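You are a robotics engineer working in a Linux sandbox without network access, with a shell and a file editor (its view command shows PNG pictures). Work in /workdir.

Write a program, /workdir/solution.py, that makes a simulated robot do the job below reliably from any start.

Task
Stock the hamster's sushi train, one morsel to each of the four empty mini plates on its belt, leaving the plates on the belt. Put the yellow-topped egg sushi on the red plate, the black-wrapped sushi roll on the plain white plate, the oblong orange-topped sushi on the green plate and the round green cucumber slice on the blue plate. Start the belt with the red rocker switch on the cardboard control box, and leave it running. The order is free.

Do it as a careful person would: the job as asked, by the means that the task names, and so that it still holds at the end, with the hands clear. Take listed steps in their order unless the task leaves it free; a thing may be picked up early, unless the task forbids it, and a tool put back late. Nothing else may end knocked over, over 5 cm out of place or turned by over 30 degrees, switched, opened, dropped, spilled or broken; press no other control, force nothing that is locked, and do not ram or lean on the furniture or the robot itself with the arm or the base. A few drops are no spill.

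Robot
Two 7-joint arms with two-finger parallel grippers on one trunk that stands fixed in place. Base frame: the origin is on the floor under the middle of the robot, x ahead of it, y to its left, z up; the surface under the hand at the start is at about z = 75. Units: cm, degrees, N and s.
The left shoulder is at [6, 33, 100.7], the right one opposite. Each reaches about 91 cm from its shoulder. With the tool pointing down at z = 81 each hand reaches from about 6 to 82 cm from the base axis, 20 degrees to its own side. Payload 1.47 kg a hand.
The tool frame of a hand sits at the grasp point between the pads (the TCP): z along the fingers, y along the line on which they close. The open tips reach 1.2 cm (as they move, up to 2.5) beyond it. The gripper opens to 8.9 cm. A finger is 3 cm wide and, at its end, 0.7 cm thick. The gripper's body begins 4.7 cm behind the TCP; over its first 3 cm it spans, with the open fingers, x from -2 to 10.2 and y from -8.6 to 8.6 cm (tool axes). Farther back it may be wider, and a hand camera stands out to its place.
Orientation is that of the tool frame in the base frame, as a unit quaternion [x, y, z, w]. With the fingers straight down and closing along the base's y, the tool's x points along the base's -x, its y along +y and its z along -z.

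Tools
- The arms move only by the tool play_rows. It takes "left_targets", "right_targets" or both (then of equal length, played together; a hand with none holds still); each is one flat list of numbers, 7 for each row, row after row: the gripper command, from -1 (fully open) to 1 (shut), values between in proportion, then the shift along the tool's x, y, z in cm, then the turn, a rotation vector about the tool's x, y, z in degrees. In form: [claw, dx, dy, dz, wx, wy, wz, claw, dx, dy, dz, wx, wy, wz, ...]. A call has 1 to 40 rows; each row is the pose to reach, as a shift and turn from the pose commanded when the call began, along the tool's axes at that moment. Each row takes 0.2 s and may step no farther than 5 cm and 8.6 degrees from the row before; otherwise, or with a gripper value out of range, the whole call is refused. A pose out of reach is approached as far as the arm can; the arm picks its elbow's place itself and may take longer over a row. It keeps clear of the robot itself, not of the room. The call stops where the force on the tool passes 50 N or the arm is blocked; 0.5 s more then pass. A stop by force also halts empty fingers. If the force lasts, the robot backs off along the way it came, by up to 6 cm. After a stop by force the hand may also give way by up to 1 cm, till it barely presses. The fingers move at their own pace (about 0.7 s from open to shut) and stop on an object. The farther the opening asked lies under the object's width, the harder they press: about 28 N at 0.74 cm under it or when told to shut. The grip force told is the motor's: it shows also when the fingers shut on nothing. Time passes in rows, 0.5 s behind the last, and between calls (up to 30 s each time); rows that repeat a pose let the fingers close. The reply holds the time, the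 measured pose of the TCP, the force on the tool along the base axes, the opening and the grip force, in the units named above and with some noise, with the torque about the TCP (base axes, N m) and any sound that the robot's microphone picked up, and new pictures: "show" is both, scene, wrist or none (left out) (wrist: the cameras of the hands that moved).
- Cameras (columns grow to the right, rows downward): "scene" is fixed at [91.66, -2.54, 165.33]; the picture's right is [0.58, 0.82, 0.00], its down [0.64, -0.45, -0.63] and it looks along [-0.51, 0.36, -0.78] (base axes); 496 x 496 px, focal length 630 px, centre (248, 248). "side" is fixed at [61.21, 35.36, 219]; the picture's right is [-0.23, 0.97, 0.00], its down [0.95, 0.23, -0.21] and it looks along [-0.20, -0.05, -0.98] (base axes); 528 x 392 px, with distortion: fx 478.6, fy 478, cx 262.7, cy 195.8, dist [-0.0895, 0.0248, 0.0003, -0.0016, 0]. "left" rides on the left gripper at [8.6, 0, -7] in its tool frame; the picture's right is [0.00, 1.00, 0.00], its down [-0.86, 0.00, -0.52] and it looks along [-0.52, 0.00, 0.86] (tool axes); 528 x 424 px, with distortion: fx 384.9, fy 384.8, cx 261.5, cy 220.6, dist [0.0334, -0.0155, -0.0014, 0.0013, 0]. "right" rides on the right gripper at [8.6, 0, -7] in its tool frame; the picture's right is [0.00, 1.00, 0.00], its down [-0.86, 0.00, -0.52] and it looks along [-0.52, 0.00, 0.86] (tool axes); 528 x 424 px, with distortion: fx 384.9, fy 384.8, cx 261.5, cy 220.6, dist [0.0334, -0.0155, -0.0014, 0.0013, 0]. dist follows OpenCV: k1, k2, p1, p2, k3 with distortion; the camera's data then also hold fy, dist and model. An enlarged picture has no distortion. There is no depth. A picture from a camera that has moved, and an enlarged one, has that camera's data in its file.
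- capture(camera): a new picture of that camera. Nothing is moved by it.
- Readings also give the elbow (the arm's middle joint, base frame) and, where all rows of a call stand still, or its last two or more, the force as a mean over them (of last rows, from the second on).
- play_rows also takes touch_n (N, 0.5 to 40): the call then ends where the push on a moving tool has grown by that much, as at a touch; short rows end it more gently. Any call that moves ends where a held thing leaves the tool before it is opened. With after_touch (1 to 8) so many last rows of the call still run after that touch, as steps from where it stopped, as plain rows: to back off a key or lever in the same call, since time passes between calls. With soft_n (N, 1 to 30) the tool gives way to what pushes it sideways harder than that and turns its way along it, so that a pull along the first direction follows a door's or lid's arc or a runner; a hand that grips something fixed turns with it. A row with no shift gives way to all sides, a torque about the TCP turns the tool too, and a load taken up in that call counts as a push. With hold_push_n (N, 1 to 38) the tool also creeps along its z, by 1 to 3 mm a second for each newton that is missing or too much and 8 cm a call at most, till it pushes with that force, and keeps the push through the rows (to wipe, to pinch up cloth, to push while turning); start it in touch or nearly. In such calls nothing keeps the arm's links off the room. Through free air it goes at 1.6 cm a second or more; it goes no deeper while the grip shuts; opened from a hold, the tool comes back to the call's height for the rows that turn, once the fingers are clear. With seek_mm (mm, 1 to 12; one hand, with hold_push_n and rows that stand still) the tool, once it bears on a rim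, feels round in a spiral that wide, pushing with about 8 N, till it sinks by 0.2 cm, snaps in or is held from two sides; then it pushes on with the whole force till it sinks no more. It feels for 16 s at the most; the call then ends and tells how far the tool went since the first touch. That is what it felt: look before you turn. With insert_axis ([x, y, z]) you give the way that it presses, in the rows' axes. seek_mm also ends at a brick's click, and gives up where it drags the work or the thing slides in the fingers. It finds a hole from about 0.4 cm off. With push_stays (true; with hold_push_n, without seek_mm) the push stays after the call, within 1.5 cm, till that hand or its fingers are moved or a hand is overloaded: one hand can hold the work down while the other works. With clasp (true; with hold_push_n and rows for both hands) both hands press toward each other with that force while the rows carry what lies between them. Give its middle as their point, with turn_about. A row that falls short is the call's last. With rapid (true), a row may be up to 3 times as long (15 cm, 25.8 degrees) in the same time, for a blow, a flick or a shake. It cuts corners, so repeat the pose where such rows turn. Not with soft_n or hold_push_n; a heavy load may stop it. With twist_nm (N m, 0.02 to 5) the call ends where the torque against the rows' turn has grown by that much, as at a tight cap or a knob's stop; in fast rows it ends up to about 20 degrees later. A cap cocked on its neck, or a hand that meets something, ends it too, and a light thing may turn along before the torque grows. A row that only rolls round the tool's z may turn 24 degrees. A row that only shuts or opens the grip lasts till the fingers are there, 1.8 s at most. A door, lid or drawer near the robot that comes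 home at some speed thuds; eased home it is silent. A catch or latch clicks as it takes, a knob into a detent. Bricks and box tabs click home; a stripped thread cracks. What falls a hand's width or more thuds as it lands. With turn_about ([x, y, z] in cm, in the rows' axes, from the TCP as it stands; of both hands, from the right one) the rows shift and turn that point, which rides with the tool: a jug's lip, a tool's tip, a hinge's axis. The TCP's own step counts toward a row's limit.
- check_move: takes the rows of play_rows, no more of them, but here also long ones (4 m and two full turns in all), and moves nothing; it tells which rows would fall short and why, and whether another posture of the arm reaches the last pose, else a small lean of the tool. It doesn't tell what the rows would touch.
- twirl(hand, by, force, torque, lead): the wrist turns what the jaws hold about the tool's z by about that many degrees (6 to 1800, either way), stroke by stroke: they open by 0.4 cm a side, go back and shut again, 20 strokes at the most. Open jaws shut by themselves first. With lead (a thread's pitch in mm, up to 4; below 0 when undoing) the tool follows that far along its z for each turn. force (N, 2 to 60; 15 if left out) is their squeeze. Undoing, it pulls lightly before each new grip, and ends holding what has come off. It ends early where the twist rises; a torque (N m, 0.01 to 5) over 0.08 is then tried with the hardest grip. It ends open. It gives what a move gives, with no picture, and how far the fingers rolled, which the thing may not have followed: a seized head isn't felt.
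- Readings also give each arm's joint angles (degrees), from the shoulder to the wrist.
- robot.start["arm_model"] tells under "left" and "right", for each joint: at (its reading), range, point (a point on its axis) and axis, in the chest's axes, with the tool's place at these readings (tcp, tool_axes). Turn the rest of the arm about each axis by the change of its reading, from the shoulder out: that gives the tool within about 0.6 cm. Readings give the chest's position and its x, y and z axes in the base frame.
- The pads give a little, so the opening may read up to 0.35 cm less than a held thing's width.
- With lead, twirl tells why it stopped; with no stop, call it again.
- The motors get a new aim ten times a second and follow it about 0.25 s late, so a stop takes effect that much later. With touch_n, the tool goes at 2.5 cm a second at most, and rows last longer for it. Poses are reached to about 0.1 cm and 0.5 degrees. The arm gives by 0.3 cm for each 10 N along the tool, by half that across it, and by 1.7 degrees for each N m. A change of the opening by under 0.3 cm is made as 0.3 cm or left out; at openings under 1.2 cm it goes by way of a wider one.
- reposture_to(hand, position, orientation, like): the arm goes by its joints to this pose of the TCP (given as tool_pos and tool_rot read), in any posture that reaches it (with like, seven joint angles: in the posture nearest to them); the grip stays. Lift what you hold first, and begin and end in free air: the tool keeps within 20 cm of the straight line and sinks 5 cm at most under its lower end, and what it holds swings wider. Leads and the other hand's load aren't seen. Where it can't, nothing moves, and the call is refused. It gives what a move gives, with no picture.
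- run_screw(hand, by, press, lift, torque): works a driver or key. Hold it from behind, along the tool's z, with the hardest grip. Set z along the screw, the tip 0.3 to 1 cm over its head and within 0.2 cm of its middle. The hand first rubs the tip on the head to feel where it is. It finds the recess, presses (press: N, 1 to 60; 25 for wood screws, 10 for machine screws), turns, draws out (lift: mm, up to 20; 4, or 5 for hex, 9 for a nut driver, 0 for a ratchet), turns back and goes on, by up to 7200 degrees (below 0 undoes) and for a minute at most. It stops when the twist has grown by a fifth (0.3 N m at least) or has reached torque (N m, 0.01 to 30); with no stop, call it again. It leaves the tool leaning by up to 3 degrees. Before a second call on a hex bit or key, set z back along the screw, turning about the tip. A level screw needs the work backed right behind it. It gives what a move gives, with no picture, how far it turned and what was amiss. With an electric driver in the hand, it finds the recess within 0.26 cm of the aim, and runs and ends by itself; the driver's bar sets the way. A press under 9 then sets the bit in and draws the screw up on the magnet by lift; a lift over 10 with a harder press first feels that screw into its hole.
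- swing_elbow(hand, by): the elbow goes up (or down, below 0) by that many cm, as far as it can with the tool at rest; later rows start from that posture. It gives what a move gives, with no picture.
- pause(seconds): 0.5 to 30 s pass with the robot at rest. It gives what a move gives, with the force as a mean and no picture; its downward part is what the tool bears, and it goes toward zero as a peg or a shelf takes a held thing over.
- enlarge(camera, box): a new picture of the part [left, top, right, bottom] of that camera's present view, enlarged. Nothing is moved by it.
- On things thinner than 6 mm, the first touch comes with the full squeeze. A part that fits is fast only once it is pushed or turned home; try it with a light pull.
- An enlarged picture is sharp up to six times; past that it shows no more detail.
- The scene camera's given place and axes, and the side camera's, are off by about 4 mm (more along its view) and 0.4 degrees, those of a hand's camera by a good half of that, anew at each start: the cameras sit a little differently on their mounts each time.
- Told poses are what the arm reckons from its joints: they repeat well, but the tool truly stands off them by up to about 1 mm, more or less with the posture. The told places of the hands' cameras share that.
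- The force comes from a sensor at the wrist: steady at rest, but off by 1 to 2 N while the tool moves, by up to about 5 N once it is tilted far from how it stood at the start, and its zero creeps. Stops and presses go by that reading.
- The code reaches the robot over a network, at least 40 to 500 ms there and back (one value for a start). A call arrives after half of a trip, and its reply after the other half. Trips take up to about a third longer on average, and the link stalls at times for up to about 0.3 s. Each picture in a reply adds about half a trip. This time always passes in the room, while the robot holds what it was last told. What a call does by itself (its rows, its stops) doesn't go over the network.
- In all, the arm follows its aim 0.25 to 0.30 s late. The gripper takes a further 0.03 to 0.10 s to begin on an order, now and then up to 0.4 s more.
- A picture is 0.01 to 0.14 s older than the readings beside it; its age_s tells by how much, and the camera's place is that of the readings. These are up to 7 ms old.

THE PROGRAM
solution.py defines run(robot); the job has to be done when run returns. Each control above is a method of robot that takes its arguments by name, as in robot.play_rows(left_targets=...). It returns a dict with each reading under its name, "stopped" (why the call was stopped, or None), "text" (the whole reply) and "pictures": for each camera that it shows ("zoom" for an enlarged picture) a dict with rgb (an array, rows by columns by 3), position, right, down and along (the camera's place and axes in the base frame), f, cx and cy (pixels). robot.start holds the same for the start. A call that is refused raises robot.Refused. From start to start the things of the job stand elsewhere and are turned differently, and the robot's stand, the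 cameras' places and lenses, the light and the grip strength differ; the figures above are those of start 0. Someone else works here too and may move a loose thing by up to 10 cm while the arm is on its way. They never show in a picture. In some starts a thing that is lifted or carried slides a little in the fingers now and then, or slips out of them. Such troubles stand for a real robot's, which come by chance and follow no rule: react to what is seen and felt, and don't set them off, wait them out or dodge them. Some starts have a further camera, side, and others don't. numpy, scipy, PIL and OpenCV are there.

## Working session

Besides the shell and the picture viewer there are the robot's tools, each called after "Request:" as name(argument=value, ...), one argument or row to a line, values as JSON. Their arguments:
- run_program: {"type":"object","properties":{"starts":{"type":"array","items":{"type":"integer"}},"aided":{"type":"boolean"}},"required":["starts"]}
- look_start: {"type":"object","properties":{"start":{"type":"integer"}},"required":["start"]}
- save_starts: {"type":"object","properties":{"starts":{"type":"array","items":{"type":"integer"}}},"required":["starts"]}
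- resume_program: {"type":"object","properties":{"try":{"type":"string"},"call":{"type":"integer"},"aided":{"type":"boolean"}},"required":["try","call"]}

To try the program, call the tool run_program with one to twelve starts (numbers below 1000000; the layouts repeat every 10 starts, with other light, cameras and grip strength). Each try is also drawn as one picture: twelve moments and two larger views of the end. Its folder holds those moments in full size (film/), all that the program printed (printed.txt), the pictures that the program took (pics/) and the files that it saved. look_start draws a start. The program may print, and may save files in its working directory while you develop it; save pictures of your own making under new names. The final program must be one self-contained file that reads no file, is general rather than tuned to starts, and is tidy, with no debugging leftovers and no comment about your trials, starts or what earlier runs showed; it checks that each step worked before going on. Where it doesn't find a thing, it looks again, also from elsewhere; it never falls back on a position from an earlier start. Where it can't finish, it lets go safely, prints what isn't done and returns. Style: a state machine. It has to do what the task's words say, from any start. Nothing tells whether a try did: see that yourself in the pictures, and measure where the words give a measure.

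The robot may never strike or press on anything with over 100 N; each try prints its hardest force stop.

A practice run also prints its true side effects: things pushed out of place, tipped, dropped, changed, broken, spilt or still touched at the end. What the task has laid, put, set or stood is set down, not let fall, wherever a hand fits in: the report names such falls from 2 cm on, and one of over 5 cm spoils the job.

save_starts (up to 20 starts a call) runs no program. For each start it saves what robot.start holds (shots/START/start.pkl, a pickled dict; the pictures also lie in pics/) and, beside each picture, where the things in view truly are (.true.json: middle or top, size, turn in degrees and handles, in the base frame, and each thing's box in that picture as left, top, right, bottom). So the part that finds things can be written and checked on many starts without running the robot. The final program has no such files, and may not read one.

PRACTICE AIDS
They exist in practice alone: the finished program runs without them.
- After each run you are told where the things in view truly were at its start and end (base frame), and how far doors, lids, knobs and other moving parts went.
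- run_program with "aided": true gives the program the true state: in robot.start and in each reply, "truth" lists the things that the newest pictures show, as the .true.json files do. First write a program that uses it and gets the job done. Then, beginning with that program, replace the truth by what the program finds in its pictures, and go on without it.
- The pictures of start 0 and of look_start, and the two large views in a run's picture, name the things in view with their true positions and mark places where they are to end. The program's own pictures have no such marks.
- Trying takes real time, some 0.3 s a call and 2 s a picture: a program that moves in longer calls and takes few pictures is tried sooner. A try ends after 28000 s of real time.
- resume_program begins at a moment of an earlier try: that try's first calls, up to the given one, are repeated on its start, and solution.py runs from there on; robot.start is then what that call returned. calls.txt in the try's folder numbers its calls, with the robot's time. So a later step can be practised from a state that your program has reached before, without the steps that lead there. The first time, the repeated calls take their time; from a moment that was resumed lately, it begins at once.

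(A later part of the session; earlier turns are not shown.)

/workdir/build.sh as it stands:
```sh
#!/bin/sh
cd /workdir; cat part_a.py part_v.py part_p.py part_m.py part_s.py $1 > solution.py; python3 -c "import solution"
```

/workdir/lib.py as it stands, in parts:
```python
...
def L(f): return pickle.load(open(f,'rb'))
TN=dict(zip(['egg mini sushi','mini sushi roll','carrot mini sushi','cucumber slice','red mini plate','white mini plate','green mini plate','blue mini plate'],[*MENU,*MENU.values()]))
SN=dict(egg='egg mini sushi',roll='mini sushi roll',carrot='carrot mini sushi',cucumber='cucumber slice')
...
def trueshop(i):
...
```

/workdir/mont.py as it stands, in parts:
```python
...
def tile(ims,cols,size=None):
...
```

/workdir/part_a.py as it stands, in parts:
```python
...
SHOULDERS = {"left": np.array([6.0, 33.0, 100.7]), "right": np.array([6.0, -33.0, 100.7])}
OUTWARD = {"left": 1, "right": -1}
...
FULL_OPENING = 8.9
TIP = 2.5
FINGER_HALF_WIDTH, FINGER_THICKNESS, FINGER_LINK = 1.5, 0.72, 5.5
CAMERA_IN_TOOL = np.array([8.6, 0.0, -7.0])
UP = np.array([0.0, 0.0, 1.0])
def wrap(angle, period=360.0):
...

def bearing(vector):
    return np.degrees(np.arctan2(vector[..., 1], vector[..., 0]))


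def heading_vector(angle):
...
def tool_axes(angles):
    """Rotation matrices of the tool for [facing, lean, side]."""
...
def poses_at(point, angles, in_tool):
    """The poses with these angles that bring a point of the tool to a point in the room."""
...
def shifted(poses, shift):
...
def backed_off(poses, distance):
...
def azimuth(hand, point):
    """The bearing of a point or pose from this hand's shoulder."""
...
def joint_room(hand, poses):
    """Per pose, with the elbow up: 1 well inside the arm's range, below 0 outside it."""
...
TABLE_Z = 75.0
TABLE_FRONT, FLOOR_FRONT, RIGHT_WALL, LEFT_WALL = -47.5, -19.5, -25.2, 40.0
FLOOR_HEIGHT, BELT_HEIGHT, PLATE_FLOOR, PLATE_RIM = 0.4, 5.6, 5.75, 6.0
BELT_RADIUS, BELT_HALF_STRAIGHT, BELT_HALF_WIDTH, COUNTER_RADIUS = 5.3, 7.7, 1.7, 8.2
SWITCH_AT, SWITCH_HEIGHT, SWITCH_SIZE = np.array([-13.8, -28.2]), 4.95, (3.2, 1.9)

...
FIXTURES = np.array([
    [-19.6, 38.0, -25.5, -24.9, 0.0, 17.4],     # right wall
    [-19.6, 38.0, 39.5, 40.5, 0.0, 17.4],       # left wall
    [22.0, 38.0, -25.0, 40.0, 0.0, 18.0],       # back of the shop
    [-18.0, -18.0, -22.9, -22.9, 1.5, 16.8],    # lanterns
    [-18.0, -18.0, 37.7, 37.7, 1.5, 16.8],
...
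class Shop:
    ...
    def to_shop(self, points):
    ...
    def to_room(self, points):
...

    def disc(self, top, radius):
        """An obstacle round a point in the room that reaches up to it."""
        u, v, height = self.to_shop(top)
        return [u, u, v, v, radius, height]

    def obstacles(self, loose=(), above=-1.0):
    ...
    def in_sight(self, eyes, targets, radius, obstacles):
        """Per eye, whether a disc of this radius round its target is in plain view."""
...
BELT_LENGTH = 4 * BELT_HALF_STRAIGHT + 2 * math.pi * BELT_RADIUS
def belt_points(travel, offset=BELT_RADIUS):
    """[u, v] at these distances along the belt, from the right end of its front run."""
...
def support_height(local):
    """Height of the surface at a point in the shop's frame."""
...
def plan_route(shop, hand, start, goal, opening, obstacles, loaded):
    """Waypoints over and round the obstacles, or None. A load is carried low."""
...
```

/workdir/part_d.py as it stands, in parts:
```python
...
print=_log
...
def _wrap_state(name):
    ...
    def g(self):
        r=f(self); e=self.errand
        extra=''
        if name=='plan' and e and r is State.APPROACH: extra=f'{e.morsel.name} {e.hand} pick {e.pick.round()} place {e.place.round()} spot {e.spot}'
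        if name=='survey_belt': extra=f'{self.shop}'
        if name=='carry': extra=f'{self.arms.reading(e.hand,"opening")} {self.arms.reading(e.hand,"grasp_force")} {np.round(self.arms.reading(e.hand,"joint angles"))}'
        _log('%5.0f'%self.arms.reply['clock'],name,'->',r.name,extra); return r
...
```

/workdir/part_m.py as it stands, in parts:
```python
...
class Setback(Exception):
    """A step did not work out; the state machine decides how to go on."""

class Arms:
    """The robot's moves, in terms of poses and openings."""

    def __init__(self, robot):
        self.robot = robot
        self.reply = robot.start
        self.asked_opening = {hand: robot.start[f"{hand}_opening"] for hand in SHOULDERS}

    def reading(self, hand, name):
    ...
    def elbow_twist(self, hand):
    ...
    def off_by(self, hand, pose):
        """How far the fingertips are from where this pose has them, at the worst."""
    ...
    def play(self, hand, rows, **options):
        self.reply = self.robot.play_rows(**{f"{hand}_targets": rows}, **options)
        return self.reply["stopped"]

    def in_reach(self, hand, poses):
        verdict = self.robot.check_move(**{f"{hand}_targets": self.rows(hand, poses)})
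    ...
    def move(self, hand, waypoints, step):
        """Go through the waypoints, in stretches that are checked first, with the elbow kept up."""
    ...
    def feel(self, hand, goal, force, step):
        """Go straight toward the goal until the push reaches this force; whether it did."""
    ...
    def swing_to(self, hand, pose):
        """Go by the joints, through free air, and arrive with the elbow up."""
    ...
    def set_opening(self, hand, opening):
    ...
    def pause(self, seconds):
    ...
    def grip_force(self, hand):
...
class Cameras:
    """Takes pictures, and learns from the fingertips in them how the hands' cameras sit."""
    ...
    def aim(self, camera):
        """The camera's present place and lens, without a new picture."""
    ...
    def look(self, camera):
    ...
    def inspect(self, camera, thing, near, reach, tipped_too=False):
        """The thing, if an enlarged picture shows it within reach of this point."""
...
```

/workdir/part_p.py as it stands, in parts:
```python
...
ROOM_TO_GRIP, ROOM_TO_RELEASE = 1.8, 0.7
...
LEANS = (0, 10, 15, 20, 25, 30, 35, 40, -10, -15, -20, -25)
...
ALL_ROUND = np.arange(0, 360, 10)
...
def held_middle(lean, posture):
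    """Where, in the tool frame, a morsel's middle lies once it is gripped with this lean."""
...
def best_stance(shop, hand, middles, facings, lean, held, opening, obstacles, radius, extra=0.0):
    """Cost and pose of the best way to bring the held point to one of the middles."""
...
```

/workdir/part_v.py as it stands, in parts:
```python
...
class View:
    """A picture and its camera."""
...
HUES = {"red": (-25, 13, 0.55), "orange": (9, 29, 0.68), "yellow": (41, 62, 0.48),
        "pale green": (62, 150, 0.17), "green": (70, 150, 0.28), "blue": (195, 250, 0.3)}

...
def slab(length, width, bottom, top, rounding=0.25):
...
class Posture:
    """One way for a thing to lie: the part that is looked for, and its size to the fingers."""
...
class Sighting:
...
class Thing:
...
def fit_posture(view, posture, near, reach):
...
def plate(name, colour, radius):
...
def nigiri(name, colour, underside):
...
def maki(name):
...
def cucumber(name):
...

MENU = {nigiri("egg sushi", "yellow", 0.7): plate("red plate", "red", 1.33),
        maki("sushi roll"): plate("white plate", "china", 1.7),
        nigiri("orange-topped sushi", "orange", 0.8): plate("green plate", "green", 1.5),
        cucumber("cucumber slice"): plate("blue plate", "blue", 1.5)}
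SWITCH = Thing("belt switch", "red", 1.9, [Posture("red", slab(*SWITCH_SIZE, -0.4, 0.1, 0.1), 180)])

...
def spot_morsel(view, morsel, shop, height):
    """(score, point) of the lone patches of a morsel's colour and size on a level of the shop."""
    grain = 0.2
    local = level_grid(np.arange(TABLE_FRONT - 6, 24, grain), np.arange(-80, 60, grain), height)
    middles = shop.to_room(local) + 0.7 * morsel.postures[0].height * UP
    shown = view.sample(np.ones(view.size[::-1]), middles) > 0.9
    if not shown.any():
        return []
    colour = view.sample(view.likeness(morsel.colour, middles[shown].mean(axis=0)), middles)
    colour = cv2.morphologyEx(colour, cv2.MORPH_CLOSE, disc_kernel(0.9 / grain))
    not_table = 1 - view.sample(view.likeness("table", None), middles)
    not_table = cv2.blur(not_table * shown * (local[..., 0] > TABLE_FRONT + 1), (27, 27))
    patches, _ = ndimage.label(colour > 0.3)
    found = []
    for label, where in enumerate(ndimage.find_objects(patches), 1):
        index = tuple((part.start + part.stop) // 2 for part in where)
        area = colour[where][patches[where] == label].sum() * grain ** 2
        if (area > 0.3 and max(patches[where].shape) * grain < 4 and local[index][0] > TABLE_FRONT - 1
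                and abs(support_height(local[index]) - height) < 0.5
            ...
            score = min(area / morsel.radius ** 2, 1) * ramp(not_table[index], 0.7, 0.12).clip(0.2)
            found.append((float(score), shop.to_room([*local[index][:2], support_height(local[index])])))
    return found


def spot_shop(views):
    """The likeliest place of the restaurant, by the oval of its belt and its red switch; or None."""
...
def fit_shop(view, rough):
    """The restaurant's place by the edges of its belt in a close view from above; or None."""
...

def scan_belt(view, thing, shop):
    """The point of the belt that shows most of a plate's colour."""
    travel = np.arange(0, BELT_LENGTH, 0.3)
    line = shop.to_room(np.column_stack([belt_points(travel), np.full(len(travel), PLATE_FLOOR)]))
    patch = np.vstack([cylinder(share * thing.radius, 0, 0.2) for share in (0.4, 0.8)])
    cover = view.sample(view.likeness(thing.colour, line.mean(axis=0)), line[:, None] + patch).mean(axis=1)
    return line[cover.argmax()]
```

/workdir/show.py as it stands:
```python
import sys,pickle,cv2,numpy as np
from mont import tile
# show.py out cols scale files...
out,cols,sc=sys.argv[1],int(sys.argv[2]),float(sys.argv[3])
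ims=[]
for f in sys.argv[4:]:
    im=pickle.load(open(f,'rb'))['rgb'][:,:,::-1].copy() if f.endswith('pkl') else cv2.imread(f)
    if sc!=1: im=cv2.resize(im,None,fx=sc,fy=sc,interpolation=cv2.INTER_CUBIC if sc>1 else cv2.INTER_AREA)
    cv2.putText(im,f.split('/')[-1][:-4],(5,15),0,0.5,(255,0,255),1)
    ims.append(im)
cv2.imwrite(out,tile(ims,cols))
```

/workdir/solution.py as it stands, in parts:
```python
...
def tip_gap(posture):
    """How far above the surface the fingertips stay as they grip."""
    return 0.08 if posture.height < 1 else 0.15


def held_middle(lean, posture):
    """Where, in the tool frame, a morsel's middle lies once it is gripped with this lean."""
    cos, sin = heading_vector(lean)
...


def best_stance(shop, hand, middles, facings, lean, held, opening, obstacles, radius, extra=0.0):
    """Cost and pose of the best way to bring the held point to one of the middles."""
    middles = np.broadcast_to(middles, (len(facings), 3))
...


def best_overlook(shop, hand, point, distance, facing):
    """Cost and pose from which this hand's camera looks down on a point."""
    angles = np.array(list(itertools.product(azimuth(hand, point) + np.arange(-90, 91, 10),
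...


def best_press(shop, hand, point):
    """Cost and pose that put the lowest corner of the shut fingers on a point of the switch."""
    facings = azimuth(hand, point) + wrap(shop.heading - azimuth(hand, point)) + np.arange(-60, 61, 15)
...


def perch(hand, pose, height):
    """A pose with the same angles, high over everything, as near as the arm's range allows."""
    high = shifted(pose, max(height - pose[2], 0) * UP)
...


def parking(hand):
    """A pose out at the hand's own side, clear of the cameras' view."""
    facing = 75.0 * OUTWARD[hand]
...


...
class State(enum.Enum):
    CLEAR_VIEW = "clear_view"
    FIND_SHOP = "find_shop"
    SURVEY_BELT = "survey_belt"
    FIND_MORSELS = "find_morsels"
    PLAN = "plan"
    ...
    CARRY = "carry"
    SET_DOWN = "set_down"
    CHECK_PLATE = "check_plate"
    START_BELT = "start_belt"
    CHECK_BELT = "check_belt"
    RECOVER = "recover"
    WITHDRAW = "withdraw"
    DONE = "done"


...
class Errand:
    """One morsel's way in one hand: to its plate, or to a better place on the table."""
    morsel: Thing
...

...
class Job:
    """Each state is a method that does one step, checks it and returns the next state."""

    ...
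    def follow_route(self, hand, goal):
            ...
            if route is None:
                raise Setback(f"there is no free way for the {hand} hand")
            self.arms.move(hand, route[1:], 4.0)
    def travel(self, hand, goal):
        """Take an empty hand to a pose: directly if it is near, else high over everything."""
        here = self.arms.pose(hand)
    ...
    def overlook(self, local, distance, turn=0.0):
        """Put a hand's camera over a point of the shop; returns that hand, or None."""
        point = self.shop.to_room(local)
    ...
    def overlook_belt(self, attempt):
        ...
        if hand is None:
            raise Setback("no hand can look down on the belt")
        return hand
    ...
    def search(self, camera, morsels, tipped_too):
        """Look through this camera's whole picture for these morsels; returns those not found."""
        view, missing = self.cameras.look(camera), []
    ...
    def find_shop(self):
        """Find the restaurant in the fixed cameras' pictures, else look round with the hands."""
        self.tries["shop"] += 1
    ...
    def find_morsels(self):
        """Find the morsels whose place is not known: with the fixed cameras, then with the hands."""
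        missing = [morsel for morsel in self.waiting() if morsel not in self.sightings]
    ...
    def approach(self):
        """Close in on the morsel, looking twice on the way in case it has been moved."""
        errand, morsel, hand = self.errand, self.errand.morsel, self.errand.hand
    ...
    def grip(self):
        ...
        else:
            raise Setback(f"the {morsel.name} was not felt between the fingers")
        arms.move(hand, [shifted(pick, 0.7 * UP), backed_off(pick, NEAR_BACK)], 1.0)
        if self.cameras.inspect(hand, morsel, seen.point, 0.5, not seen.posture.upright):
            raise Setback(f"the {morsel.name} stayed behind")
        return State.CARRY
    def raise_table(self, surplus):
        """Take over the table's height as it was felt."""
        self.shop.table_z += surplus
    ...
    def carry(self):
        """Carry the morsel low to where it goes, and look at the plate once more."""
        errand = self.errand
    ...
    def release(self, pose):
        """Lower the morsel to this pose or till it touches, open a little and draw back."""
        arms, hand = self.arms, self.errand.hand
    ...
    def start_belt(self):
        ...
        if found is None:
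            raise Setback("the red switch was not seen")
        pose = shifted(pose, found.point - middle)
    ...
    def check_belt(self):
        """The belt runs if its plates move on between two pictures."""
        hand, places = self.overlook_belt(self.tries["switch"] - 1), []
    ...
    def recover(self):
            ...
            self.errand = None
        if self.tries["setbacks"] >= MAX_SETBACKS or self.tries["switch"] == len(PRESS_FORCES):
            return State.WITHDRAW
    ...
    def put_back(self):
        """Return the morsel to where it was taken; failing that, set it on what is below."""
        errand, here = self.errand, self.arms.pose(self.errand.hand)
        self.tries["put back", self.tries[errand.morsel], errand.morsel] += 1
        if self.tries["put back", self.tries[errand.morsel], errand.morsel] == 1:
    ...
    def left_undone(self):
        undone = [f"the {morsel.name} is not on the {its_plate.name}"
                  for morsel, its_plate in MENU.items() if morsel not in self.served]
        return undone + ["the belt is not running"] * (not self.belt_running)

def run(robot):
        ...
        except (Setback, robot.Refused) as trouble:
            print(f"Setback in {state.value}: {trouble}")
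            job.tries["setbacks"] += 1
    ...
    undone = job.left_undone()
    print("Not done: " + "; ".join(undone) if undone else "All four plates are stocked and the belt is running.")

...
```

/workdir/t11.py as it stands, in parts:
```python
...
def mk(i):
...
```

View /workdir/runs/010_start20/film.png

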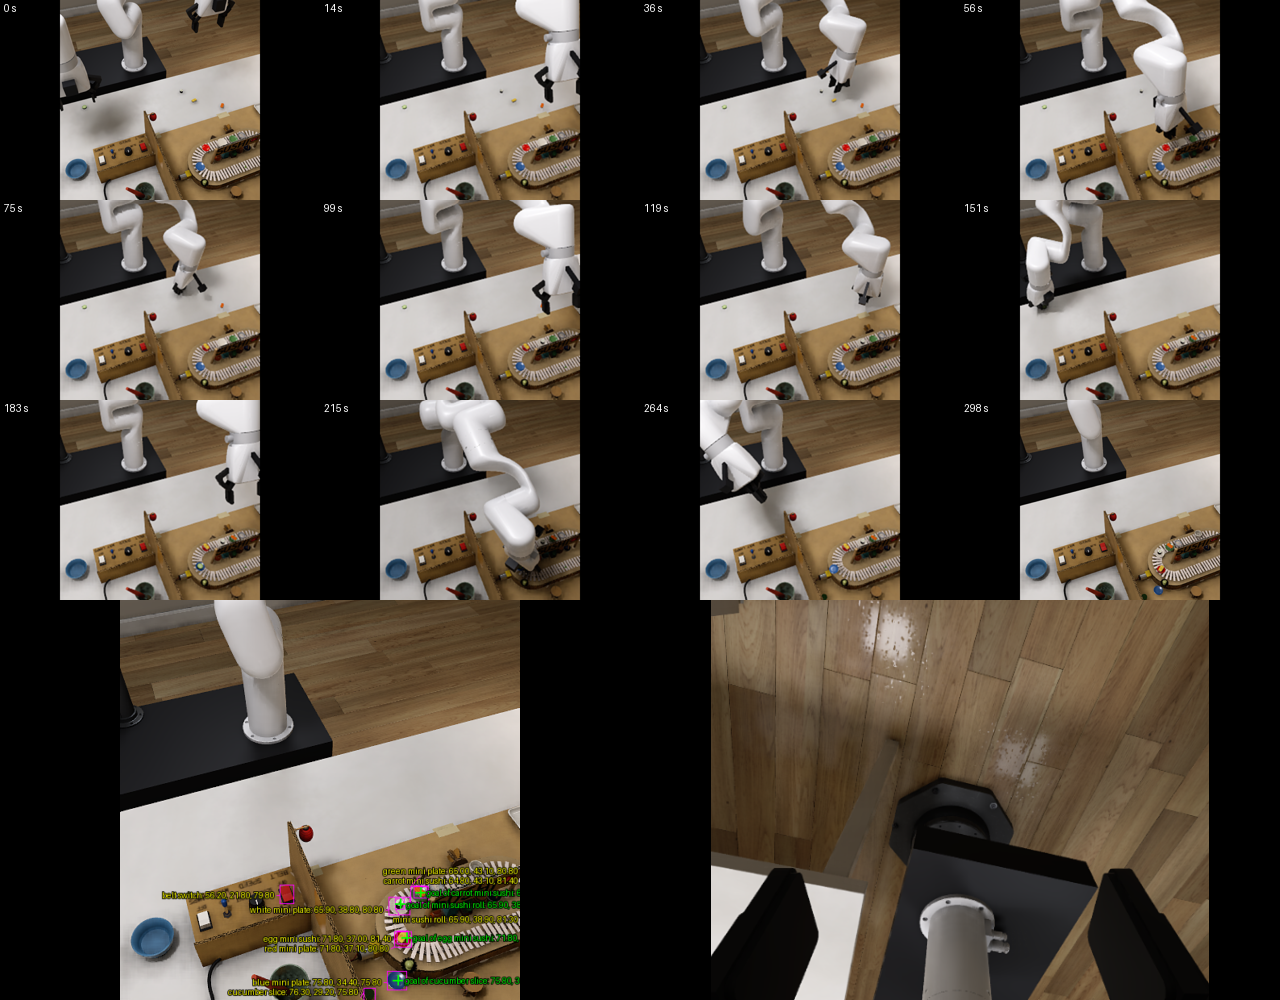

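```bash
cd /workdir && cd runs/010_start20 && python3 ../../show.py ../../v/a.png 4 0.6 015_left.pkl 016_left.pkl 020_left.pkl 021_left.pkl 030_left.pkl 031_left.pkl 035_left.pkl 036_left.pkl 017_left.pkl 022_left.pkl 038_left.pkl 069_left.pkl 2>&1 | tail -1; cd /workdir; PYTHONPATH=. python3 show.py v/a.png 4 0.6 $(for n in 015 016 020 021 030 031 035 036 017 022 038 069; do ls runs/010_start20/${n}_*.pkl; done)
```

```text
Traceback (most recent call last):
  File "/workdir/show.py", line 1, in <module>
    import sys,pickle,cv2,numpy as np
ModuleNotFoundError: No module named 'cv2'
```

View /workdir/v/a.png

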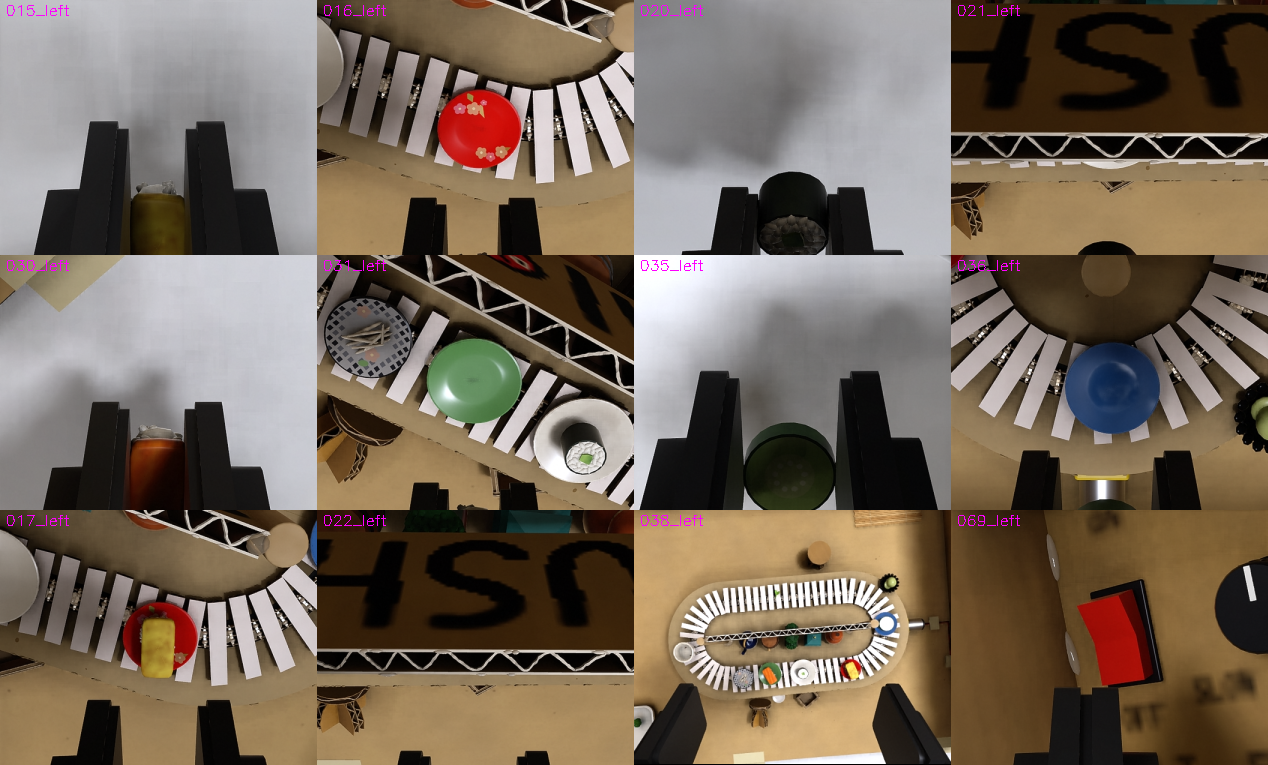

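```bash
cd /workdir && cat > t12.py <<'E'
from t11 import *
for i in range(10):
    j=mk(i); S=j.shop; ob=S.obstacles(above=PLATE_RIM); post=list(MENU)[0].postures[0]
    row=''
    tr=np.arange(0,BELT_LENGTH,1.0); bp=belt_points(tr)
    for t,p in zip(tr,bp):
        P=S.to_room([*p,PLATE_RIM+0.5]); c=np.inf
        for h in SHOULDERS:
            for lean in LEANS:
                c=min(c,best_stance(S,h,P,ALL_ROUND,lean,held_middle(lean,post),post.width+ROOM_TO_RELEASE,ob,1.6)[0]+abs(lean)/15)
        row+= 'X' if not np.isfinite(c) else str(min(9,int(c)))
    mark=[' ']*len(tr)
    for m,ch in zip(MENU,'RWGB'):
        mark[np.argmin(np.linalg.norm(bp-S.to_shop(j.plates[m])[:2],axis=1))]=ch
    print(i,row,S.origin.round(),round(S.heading)); print(' ',''.join(mark))
E
time python3 t12.py; grep -rhoi "stopped[^.]*\(left the\|slipped\|lost\)[^.]*\." runs/*/printed.txt runs/*/calls.txt | sort | uniq -c | head; grep -rhi "left the\|slipp" runs/*/printed.txt runs/*/calls.txt | cut -c1-250 | head
```

```text
0 11111111111111110000000222333454444444444444443332223211000000001 [70. 50.] 0
        W    G                                           B        R
1 1233332211000000000000012223338XXXXXXXXXXXXXXXXXXXXXX953221111111 [71. 71.] 45
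    R   W    G                                             B       
2 1111112222233321000011122335XXXXXXXXXXXXXXXXXXXXXXXXX642211000001 [80. 40.] 0
        W    G                                             B      R
3 023333333333332100000111222346XXXXXXXXXXXXXXXXXXXXXXX642111100000 [80.  0.] 0
     R  W    G                                             B       
4 11111111111111110000000222333454444444444444443332223211000000001 [70. 50.] 0
        W    G                               R             B       
5 12333333333333211111122336XXXXXXXXXXXXXXXXXXXXXXXXXXX653211111111 [85. 45.] 0
        W    G                                             B      R
6 1233333332111111000000001222334899XXXXXXXXXXXXXXXX569532100000001 [75.  5.] 0
        W    G                                             B      R
7 1111111111111111000000012233356776666665555555666656X532100000001 [75. 35.] 0
        W    G                                             B      R
8 00000000000000000000000001223334444444455566779999XXX642211000000 [64. 71.] 45
        W    G                                             B    R  
9 1111111111111111000000012233356776666665555555666656X532100000001 [75. 35.] 0
     R  W    G                                             B       
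      1 stopped in row 1 (left hand): the held thing left the tool; the commanded pose is now the measured one 0.
      1 stopped in row 2 (left hand): the held thing left the tool; the commanded pose is now the measured one 1.
  touch dz 0.01 True [-0.3, -0.1, 0.8] grip 0.6 19.7 lift stopped in row 1 (left hand): the held thing left the tool; the commanded pose is now the measured one 0.96 0.1
  touch dz -0.04 True [0.3, 0.1, 0.6] grip 1.67 25.7 lift stopped in row 2 (left hand): the held thing left the tool; the commanded pose is now the measured one 1.8 0.1
real	0m34.624s
user	0m33.493s
sys	0m0.204s
```

```bash
cd /workdir && cat > t13.py <<'E'
from lib import *
import re
# replay inspections of the dev logs: plates under morsels, cucumber thresholds, switch
def entries(run):
    for l in open(f'runs/{run}/log.txt'):
        m=re.match(r'\s+#(\d+) (\w+) (.+?) (None near|[\d.]+(?: TIPPED)?) \[([^\]]+)\]',l)
        if m: yield int(m[1]),m[2],m[3],m[4],np.array(m[5].split(),float)
if __name__=='__main__':
  for run in ['010_start20','010_start23']:
    for n,cam,name,sc,P in entries(run):
        v=View(L(f'runs/{run}/{n:03d}_{cam}.pkl'))
        m=[m for m in MENU if m.name==name]
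        if m and P[2]>80 and sc!='None near' and n<70:
            f=fit_posture(v,MENU[m[0]].postures[0],P,1.5); print(run[-2:],n,cam,name[:4],sc,'plate %.2f'%f.score,(f.point-P)[:2],end=' | ')
            if name[0]=='c':
                for s in (0.17,0.12,0.09):
                    HUES['pale green']=(62,150,s); f=fit_posture(v,m[0].postures[0],P,1.5); print('%.2f'%f.score,(f.point-P)[:2],end=' ')
                HUES['pale green']=(62,150,0.17)
            print()
        if name=='belt switch':
            def score(x):
                c=np.array([[u,vv*x[3],z] for u,zs in((-x[4],(x[0],x[1])),(x[4],(x[0],x[2]))) for z in zs for vv in(-1,1)])
                return fit_posture(v,Posture('red',c,180),P,1.0)
            for x in [(-.4,.1,.1,.95,1.6),(-.55,0,.4,.95,1.6),(-.55,0,.4,.8,1.5),(-.55,0,.4,.85,1.4),(-.55,-.1,.4,.75,1.4),(-.4,0,.4,.8,1.4),(-.4,0,.4,.7,1.3)]:
                f=score(x); print(run[-2:],x,'%.2f'%f.score,f.point,f.yaw)
E
python3 t13.py
```

```text
20 17 left egg  0.88 plate 0.72 [ 0.2 -0. ] | 
20 24 left egg  0.90 plate 0.67 [0.1 0. ] | 
20 25 left sush 0.77 plate 0.10 [ 0.1 -0.4] | 
20 32 left oran 0.84 plate 0.69 [0.1 0. ] | 
20 37 left cucu 0.69 plate 0.91 [0.  0.1] | 0.69 [-0.  0.] 0.74 [0. 0.] 0.74 [0. 0.] 
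20 39 left egg  0.90 plate 0.67 [0.1 0. ] | 
20 40 left sush 0.79 plate 0.15 [ 0.  -0.4] | 
20 41 left oran 0.90 plate 0.78 [0.1 0.1] | 
20 45 scene cucu 0.73 plate 0.63 [ 0.1 -0.1] | 0.73 [-0.  0.] 0.73 [-0.  0.] 0.73 [-0.  0.] 
20 46 left cucu 0.56 plate 0.87 [-0.   0.1] | 0.56 [ 0. -0.] 0.66 [0. 0.] 0.66 [0. 0.] 
20 49 left cucu 0.72 plate 0.86 [-0.   0.1] | 0.72 [-0.  0.] 0.79 [-0.  0.] 0.80 [-0.  0.] 
20 50 left cucu 0.79 plate 0.87 [-0.   0.1] | 0.79 [0. 0.] 0.79 [0. 0.] 0.79 [0. 0.] 
20 51 left cucu 0.70 plate 0.90 [-0.   0.1] | 0.70 [-0. -0.] 0.70 [-0. -0.] 0.70 [-0. -0.] 
20 56 left egg  0.90 plate 0.67 [0.1 0. ] | 
20 57 left sush 0.81 plate 0.14 [ 0.1 -0.4] | 
20 58 left oran 0.90 plate 0.78 [0.1 0. ] | 
20 64 left egg  0.90 plate 0.67 [0.1 0. ] | 
20 65 left sush 0.80 plate 0.13 [ 0.  -0.4] | 
20 66 left oran 0.91 plate 0.77 [0.1 0. ] | 
20 (-0.4, 0.1, 0.1, 0.95, 1.6) 0.57 [56.2 21.8 80. ] 7.5
20 (-0.55, 0, 0.4, 0.95, 1.6) 0.42 [56.2 21.9 80. ] 2.5
20 (-0.55, 0, 0.4, 0.8, 1.5) 0.70 [56.1 21.8 80. ] 2.5
20 (-0.55, 0, 0.4, 0.85, 1.4) 0.79 [56.  21.8 80. ] 2.5
20 (-0.55, -0.1, 0.4, 0.75, 1.4) 0.74 [56.  21.8 80. ] 5.0
20 (-0.4, 0, 0.4, 0.8, 1.4) 0.77 [56.  21.7 80. ] 5.0
20 (-0.4, 0, 0.4, 0.7, 1.3) 0.49 [56.  21.8 80. ] -7.5
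23 18 left egg  0.88 plate 0.62 [-0.  -0.2] | 
23 59 left oran 0.84 plate 0.72 [-0.  0.] | 
23 64 right cucu 0.89 plate 0.88 [0.  0.1] | 0.89 [-0.  0.] 0.89 [-0.  0.] 0.89 [-0.  0.] 
23 66 right egg  0.91 plate 0.69 [-0.  -0.2] | 
23 69 right oran 0.90 plate 0.79 [0. 0.] | 
23 (-0.4, 0.1, 0.1, 0.95, 1.6) 0.57 [ 66.4 -28.   80. ] 5.0
23 (-0.55, 0, 0.4, 0.95, 1.6) 0.44 [ 66.3 -28.   80. ] 2.5
23 (-0.55, 0, 0.4, 0.8, 1.5) 0.76 [ 66.1 -28.1  80. ] 2.5
23 (-0.55, 0, 0.4, 0.85, 1.4) 0.84 [ 66.1 -28.1  80. ] 2.5
23 (-0.55, -0.1, 0.4, 0.75, 1.4) 0.70 [ 66.1 -28.1  80. ] 2.5
23 (-0.4, 0, 0.4, 0.8, 1.4) 0.77 [ 66.2 -28.1  80. ] 2.5
23 (-0.4, 0, 0.4, 0.7, 1.3) 0.48 [ 66.3 -28.3  80. ] 2.5
```

```bash
cd /workdir && mkdir -p old && cp part_*.py old/ && python3 - <<'E'
import re
def sub(f,a,b):
    s=open(f).read(); assert s.count(a)==1,(f,a,s.count(a)); open(f,'w').write(s.replace(a,b))
sub('part_v.py','"pale green": (62, 150, 0.17)','"pale green": (62, 150, 0.12)')
sub('part_v.py','''SWITCH = Thing("belt switch", "red", 1.9, [Posture("red", slab(*SWITCH_SIZE, -0.4, 0.1, 0.1), 180)])''',
'''ROCKER = np.array([[u, v, z] for u, top in ((-1.4, 0), (1.4, 0.35)) for v in (-0.85, 0.85) for z in (-0.5, top)])
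SWITCH = Thing("belt switch", "red", 1.9, [Posture("red", ROCKER, 360)])''')
sub('part_a.py','SWITCH_AT, SWITCH_HEIGHT, SWITCH_SIZE = np.array([-13.8, -28.2]), 4.95, (3.2, 1.9)','SWITCH_AT, SWITCH_HEIGHT = np.array([-13.8, -28.2]), 4.95')
sub('part_v.py','''def scan_belt(view, thing, shop):
    """The point of the belt that shows most of a plate's colour."""
    travel = np.arange(0, BELT_LENGTH, 0.3)
    line = shop.to_room(np.column_stack([belt_points(travel), np.full(len(travel), PLATE_FLOOR)]))
''','''def scan_belt(view, thing, shop):
    """The point of the belt that shows most of a plate's colour."""
    line = shop.belt_line()
''')
sub('part_a.py','''    def disc(self, top, radius):''','''    def belt_line(self):
        """Evenly spaced points round the belt, at the height of its plates' floors."""
        points = belt_points(np.linspace(0, BELT_LENGTH, 250, endpoint=False))
        return self.to_room(np.column_stack([points, np.full(len(points), PLATE_FLOOR)]))

    def disc(self, top, radius):''')
sub('part_m.py','''class Arms:''','''class Slip(Setback):
    """What a hand held has left its fingers."""


class Arms:''')
sub('part_m.py','''        self.reply = self.robot.play_rows(**{f"{hand}_targets": rows}, **options)
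''','''        self.reply = self.robot.play_rows(**{f"{hand}_targets": rows}, **options)
        if "left the tool" in str(self.reply["stopped"]):
            raise Slip(f"the morsel slipped from the {hand} hand")
''')
E
cat > part_p.py <<'E'


# ------------------------------------------------------------------------ what is known

class Stock:
    """What the robot knows of the restaurant, its plates and the morsels."""

    def __init__(self):
        self.shop = None
        self.plates = {}        # morsel: the middle of its plate's floor
        self.sightings = {}     # morsel: where and how it was last seen
        self.served, self.handled, self.given_up = set(), set(), set()
        self.failures = []      # (hand, pose) of the stances that did not work out

    def waiting(self):
        return [morsel for morsel in MENU if morsel not in self.served | self.given_up]

    def note(self, morsel, sighting):
        """Keep what a look at a morsel showed, and whether it lies well on its plate."""
        self.sightings.pop(morsel, None)
        self.served.discard(morsel)
        if sighting:
            self.sightings[morsel] = sighting
            off_centre = level_distance(sighting.point, self.plates.get(morsel, [np.inf] * 2))
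            if sighting.posture.upright and off_centre < MENU[morsel].radius - 0.55:
                self.served.add(morsel)
        return sighting

    def by_a_plate(self, point):
        return any(level_distance(point, middle) < MENU[morsel].radius + 2.6
                   for morsel, middle in self.plates.items())

    def obstacles(self, without=None, above=-1.0):
        loose = []
        for morsel, seen in self.sightings.items():
            top, radius = seen.point + seen.posture.height * UP, morsel.radius + 0.05
            if morsel is without:
                continue
            if seen.posture.upright and seen.posture.period:
                ends = 0.5 * np.r_[heading_vector(seen.yaw), 0]
                loose += [self.shop.disc(top + side * ends, radius - 0.5) for side in (-1, 1)]
            else:
                loose.append(self.shop.disc(top, radius))
        return self.shop.obstacles(loose, above)

    def raise_table(self, surplus):
        """Take over the table's height as it was felt."""
        self.shop.table_z += surplus
        for point in [*self.plates.values(), *(seen.point for seen in self.sightings.values())]:
            point[2] += surplus

    def follow_belt(self, former):
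        """Move the stocked plates on from their former places as far as the empty ones have gone."""
        line = self.shop.belt_line()

        def index(point):
            return level_distance(line, point).argmin()

        empty = next(iter(self.plates))
        gone = index(self.plates[empty]) - index(former[empty])
        for morsel in self.served:
            self.plates[morsel] = line[(index(former[morsel]) + gone) % len(line)].copy()
            self.sightings[morsel].point = self.plates[morsel].copy()

    def wariness(self, hand, poses):
        """Per pose, an extra cost for being like a stance that did not work out."""
        costs = np.zeros(len(poses))
        for failed_hand, failed in self.failures:
            turn = 0.4 * np.abs(wrap(poses[:, 3] - failed[3])) + np.abs(poses[:, 4] - failed[4])
            near = level_distance(poses, failed) < 4
            costs += near * (3 * np.exp(-(turn / 15) ** 2) + (failed_hand == hand))
        return costs


# ------------------------------------------------------------------------------- stances

LOOK_BACK, NEAR_BACK, HOVER = 7.0, 3.0, 1.3
ROOM_TO_GRIP, ROOM_TO_RELEASE = 1.8, 0.7
OVER_RIM = PLATE_RIM + 0.1
TRAVEL_HEIGHT = 31.0
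CAMERA_TILT = 31.0
LEANS = (0, 10, 15, 20, 25, 30, 35, 40, -10, -15, -20, -25)
RIGHTING_LEANS = (3, 63)
ALL_ROUND = np.arange(0, 360, 10)


def tip_gap(posture):
    """How far above the surface the fingertips stay as they grip."""
    return 0.08 if posture.height < 1 else 0.15


def held_middle(lean, posture):
    """Where, in the tool frame, a morsel's middle lies once it is gripped with this lean."""
    cos, sin = heading_vector(lean)
    inward = 0 if lean == 0 else min(0.4, 0.35 / math.tan(math.radians(2 * abs(lean))))
    lowest = np.sign(lean) * np.array([inward * cos - FINGER_HALF_WIDTH, 0, inward * sin]) + TIP * UP
    return lowest + (posture.height / 2 - tip_gap(posture)) * np.array([sin, 0, -cos])


def best_stance(stock, hand, lean, held, opening, obstacles, middles, facings, extra=0.0):
    """Cost and pose of the best way to bring the held point to one of the middles."""
    shop, middles = stock.shop, np.broadcast_to(middles, (len(facings), 3))
    turned = wrap(facings - azimuth(hand, middles))
    angles = np.column_stack([azimuth(hand, middles) + turned, 0 * turned + lean, 0 * turned])
    poses = poses_at(middles, angles, held)
    looks = backed_off(poses, LOOK_BACK)
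    room = np.minimum(joint_room(hand, poses), joint_room(hand, looks))
    costs = 3 * (1 - room) + np.abs(turned) / 200 + stock.wariness(hand, poses) + extra
    fit = [index for index in np.argsort(costs) if room[index] >= 0][:40]
    if not fit:
        return np.inf, None
    poses, looks, costs = poses[fit], looks[fit], costs[fit]
    clearance = np.min([shop.clearance(stage, opening, obstacles)
                        for stage in (poses, backed_off(poses, NEAR_BACK), looks)], axis=0)
    eyes = looks[:, :3] + tool_axes(looks[:, 3:]) @ CAMERA_IN_TOOL
    costs += 4 * np.maximum(1.5 - clearance, 0) + 4 * ~shop.in_sight(eyes, middles[fit], 1.5, obstacles)
    costs[clearance < 0.35] = np.inf
    return costs.min(), poses[costs.argmin()]


def best_overlook(shop, hand, point, distance, facing, slant):
    """Cost and pose from which this hand's camera looks down on a point."""
    facings = azimuth(hand, point) + np.arange(-90, 91, 10)
    angles = np.array(list(itertools.product(facings, range(10, 61, 5), [0])), float)
    sight = tool_axes(angles - [0, CAMERA_TILT, 0])[..., 2]
    poses = poses_at(point - distance * sight, angles, CAMERA_IN_TOOL)
    room = joint_room(hand, poses)
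    clearance = shop.clearance(poses, FULL_OPENING, shop.obstacles(above=6))
    costs = (3 * (1 - room) + np.abs(angles[:, 1] - CAMERA_TILT - slant) / 8
             + np.abs(wrap(angles[:, 0] - facing)) / 40)
    costs[(room < 0) | (clearance < 1.5)] = np.inf
    return costs.min(), poses[costs.argmin()]


def best_press(stock, hand, point):
    """Cost and pose that put the lowest corner of the shut fingers on a point of the switch."""
    shop, toward = stock.shop, azimuth(hand, point)
    facings = toward + wrap(shop.heading - toward) + np.arange(-60, 61, 15)
    angles = np.array(list(itertools.product(facings, range(20, 45, 5), range(-40, 41, 10))), float)
    corners = np.array(list(itertools.product((-1, 1), (-1, 1), [1])))
    corners = corners * [FINGER_HALF_WIDTH, FINGER_THICKNESS, TIP]
    poses = poses_at(point, angles, corners[np.argmin((tool_axes(angles) @ corners.T)[:, 2], axis=1)])
    room = np.minimum(joint_room(hand, poses), joint_room(hand, backed_off(poses, LOOK_BACK)))
    clearance = shop.clearance(poses, 0, shop.obstacles(above=SWITCH_HEIGHT))
    costs = (3 * (1 - room) + 4 * np.maximum(1.5 - clearance, 0) + stock.wariness(hand, poses)
             + np.abs(angles[:, 2]) / 30 + angles[:, 1] / 40)
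    costs[(room < 0) | (clearance < 0.3)] = np.inf
    return costs.min(), poses[costs.argmin()]


def perch(hand, pose, height):
    """A pose with the same angles, high over everything, as near as the arm's range allows."""
    high = shifted(pose, max(height - pose[2], 0) * UP)
    outward = np.r_[heading_vector(azimuth(hand, pose)), 0]
    poses = np.array([shifted(high, step * outward) for step in sorted(range(-24, 19, 3), key=abs)])
    return poses[np.argmax(np.minimum(joint_room(hand, poses), 0.3))]


def parking(hand):
    """A pose out at the hand's own side, clear of the cameras' view."""
    facing = 75.0 * OUTWARD[hand]
    return np.array([*(SHOULDERS[hand][:2] + 40 * heading_vector(facing)), TABLE_Z + 35, facing, 0, 0])


# ------------------------------------------------------------------------------- errands

@dataclass
class Errand:
    """One morsel's way in one hand: to its plate, or to a better place on the table."""
    morsel: Thing
    posture: Posture
    hand: str
    pick: np.ndarray
    place: np.ndarray
    held: np.ndarray
    to_plate: bool
    cost: float

    def route(self, stock, start, goal):
        obstacles = stock.obstacles(self.morsel)
        return plan_route(stock.shop, self.hand, start, goal, self.posture.width, obstacles, True)


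def plate_places(stock, morsel, posture):
    """Obstacles, middles and facings for setting a morsel on its plate."""
    middle = stock.plates[morsel] + (OVER_RIM - PLATE_FLOOR - tip_gap(posture) + posture.height / 2) * UP
    return stock.obstacles(morsel, PLATE_RIM), middle, ALL_ROUND


def table_places(stock, morsel, height):
    """Obstacles, middles, facings and costs of free places on the table; near the plate is cheap."""
    local = np.array(list(itertools.product((-40, -33, -26), range(-40, 41, 8), [height])), float)
    spots = stock.shop.to_room(local)
    lying = np.array([seen.point for seen in stock.sightings.values()])
    spots = spots[level_distance(spots[:, None], lying).min(axis=1) > 5]
    middles, facings = np.repeat(spots, 12, axis=0), np.tile(np.arange(0, 360, 30), len(spots))
    toward = stock.plates[morsel] - middles
    costs = np.linalg.norm(toward, axis=1) / 6 + np.abs(wrap(facings - bearing(toward), 180)) / 45
    return stock.obstacles(morsel, 0.0), middles, facings, costs


def plate_in_reach(stock, morsel):
    posture = morsel.postures[0]
    places = plate_places(stock, morsel, posture)
    return any(np.isfinite(best_stance(stock, hand, lean, held_middle(lean, posture),
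                                       posture.width + ROOM_TO_RELEASE, *places)[0])
               for lean in LEANS for hand in SHOULDERS)


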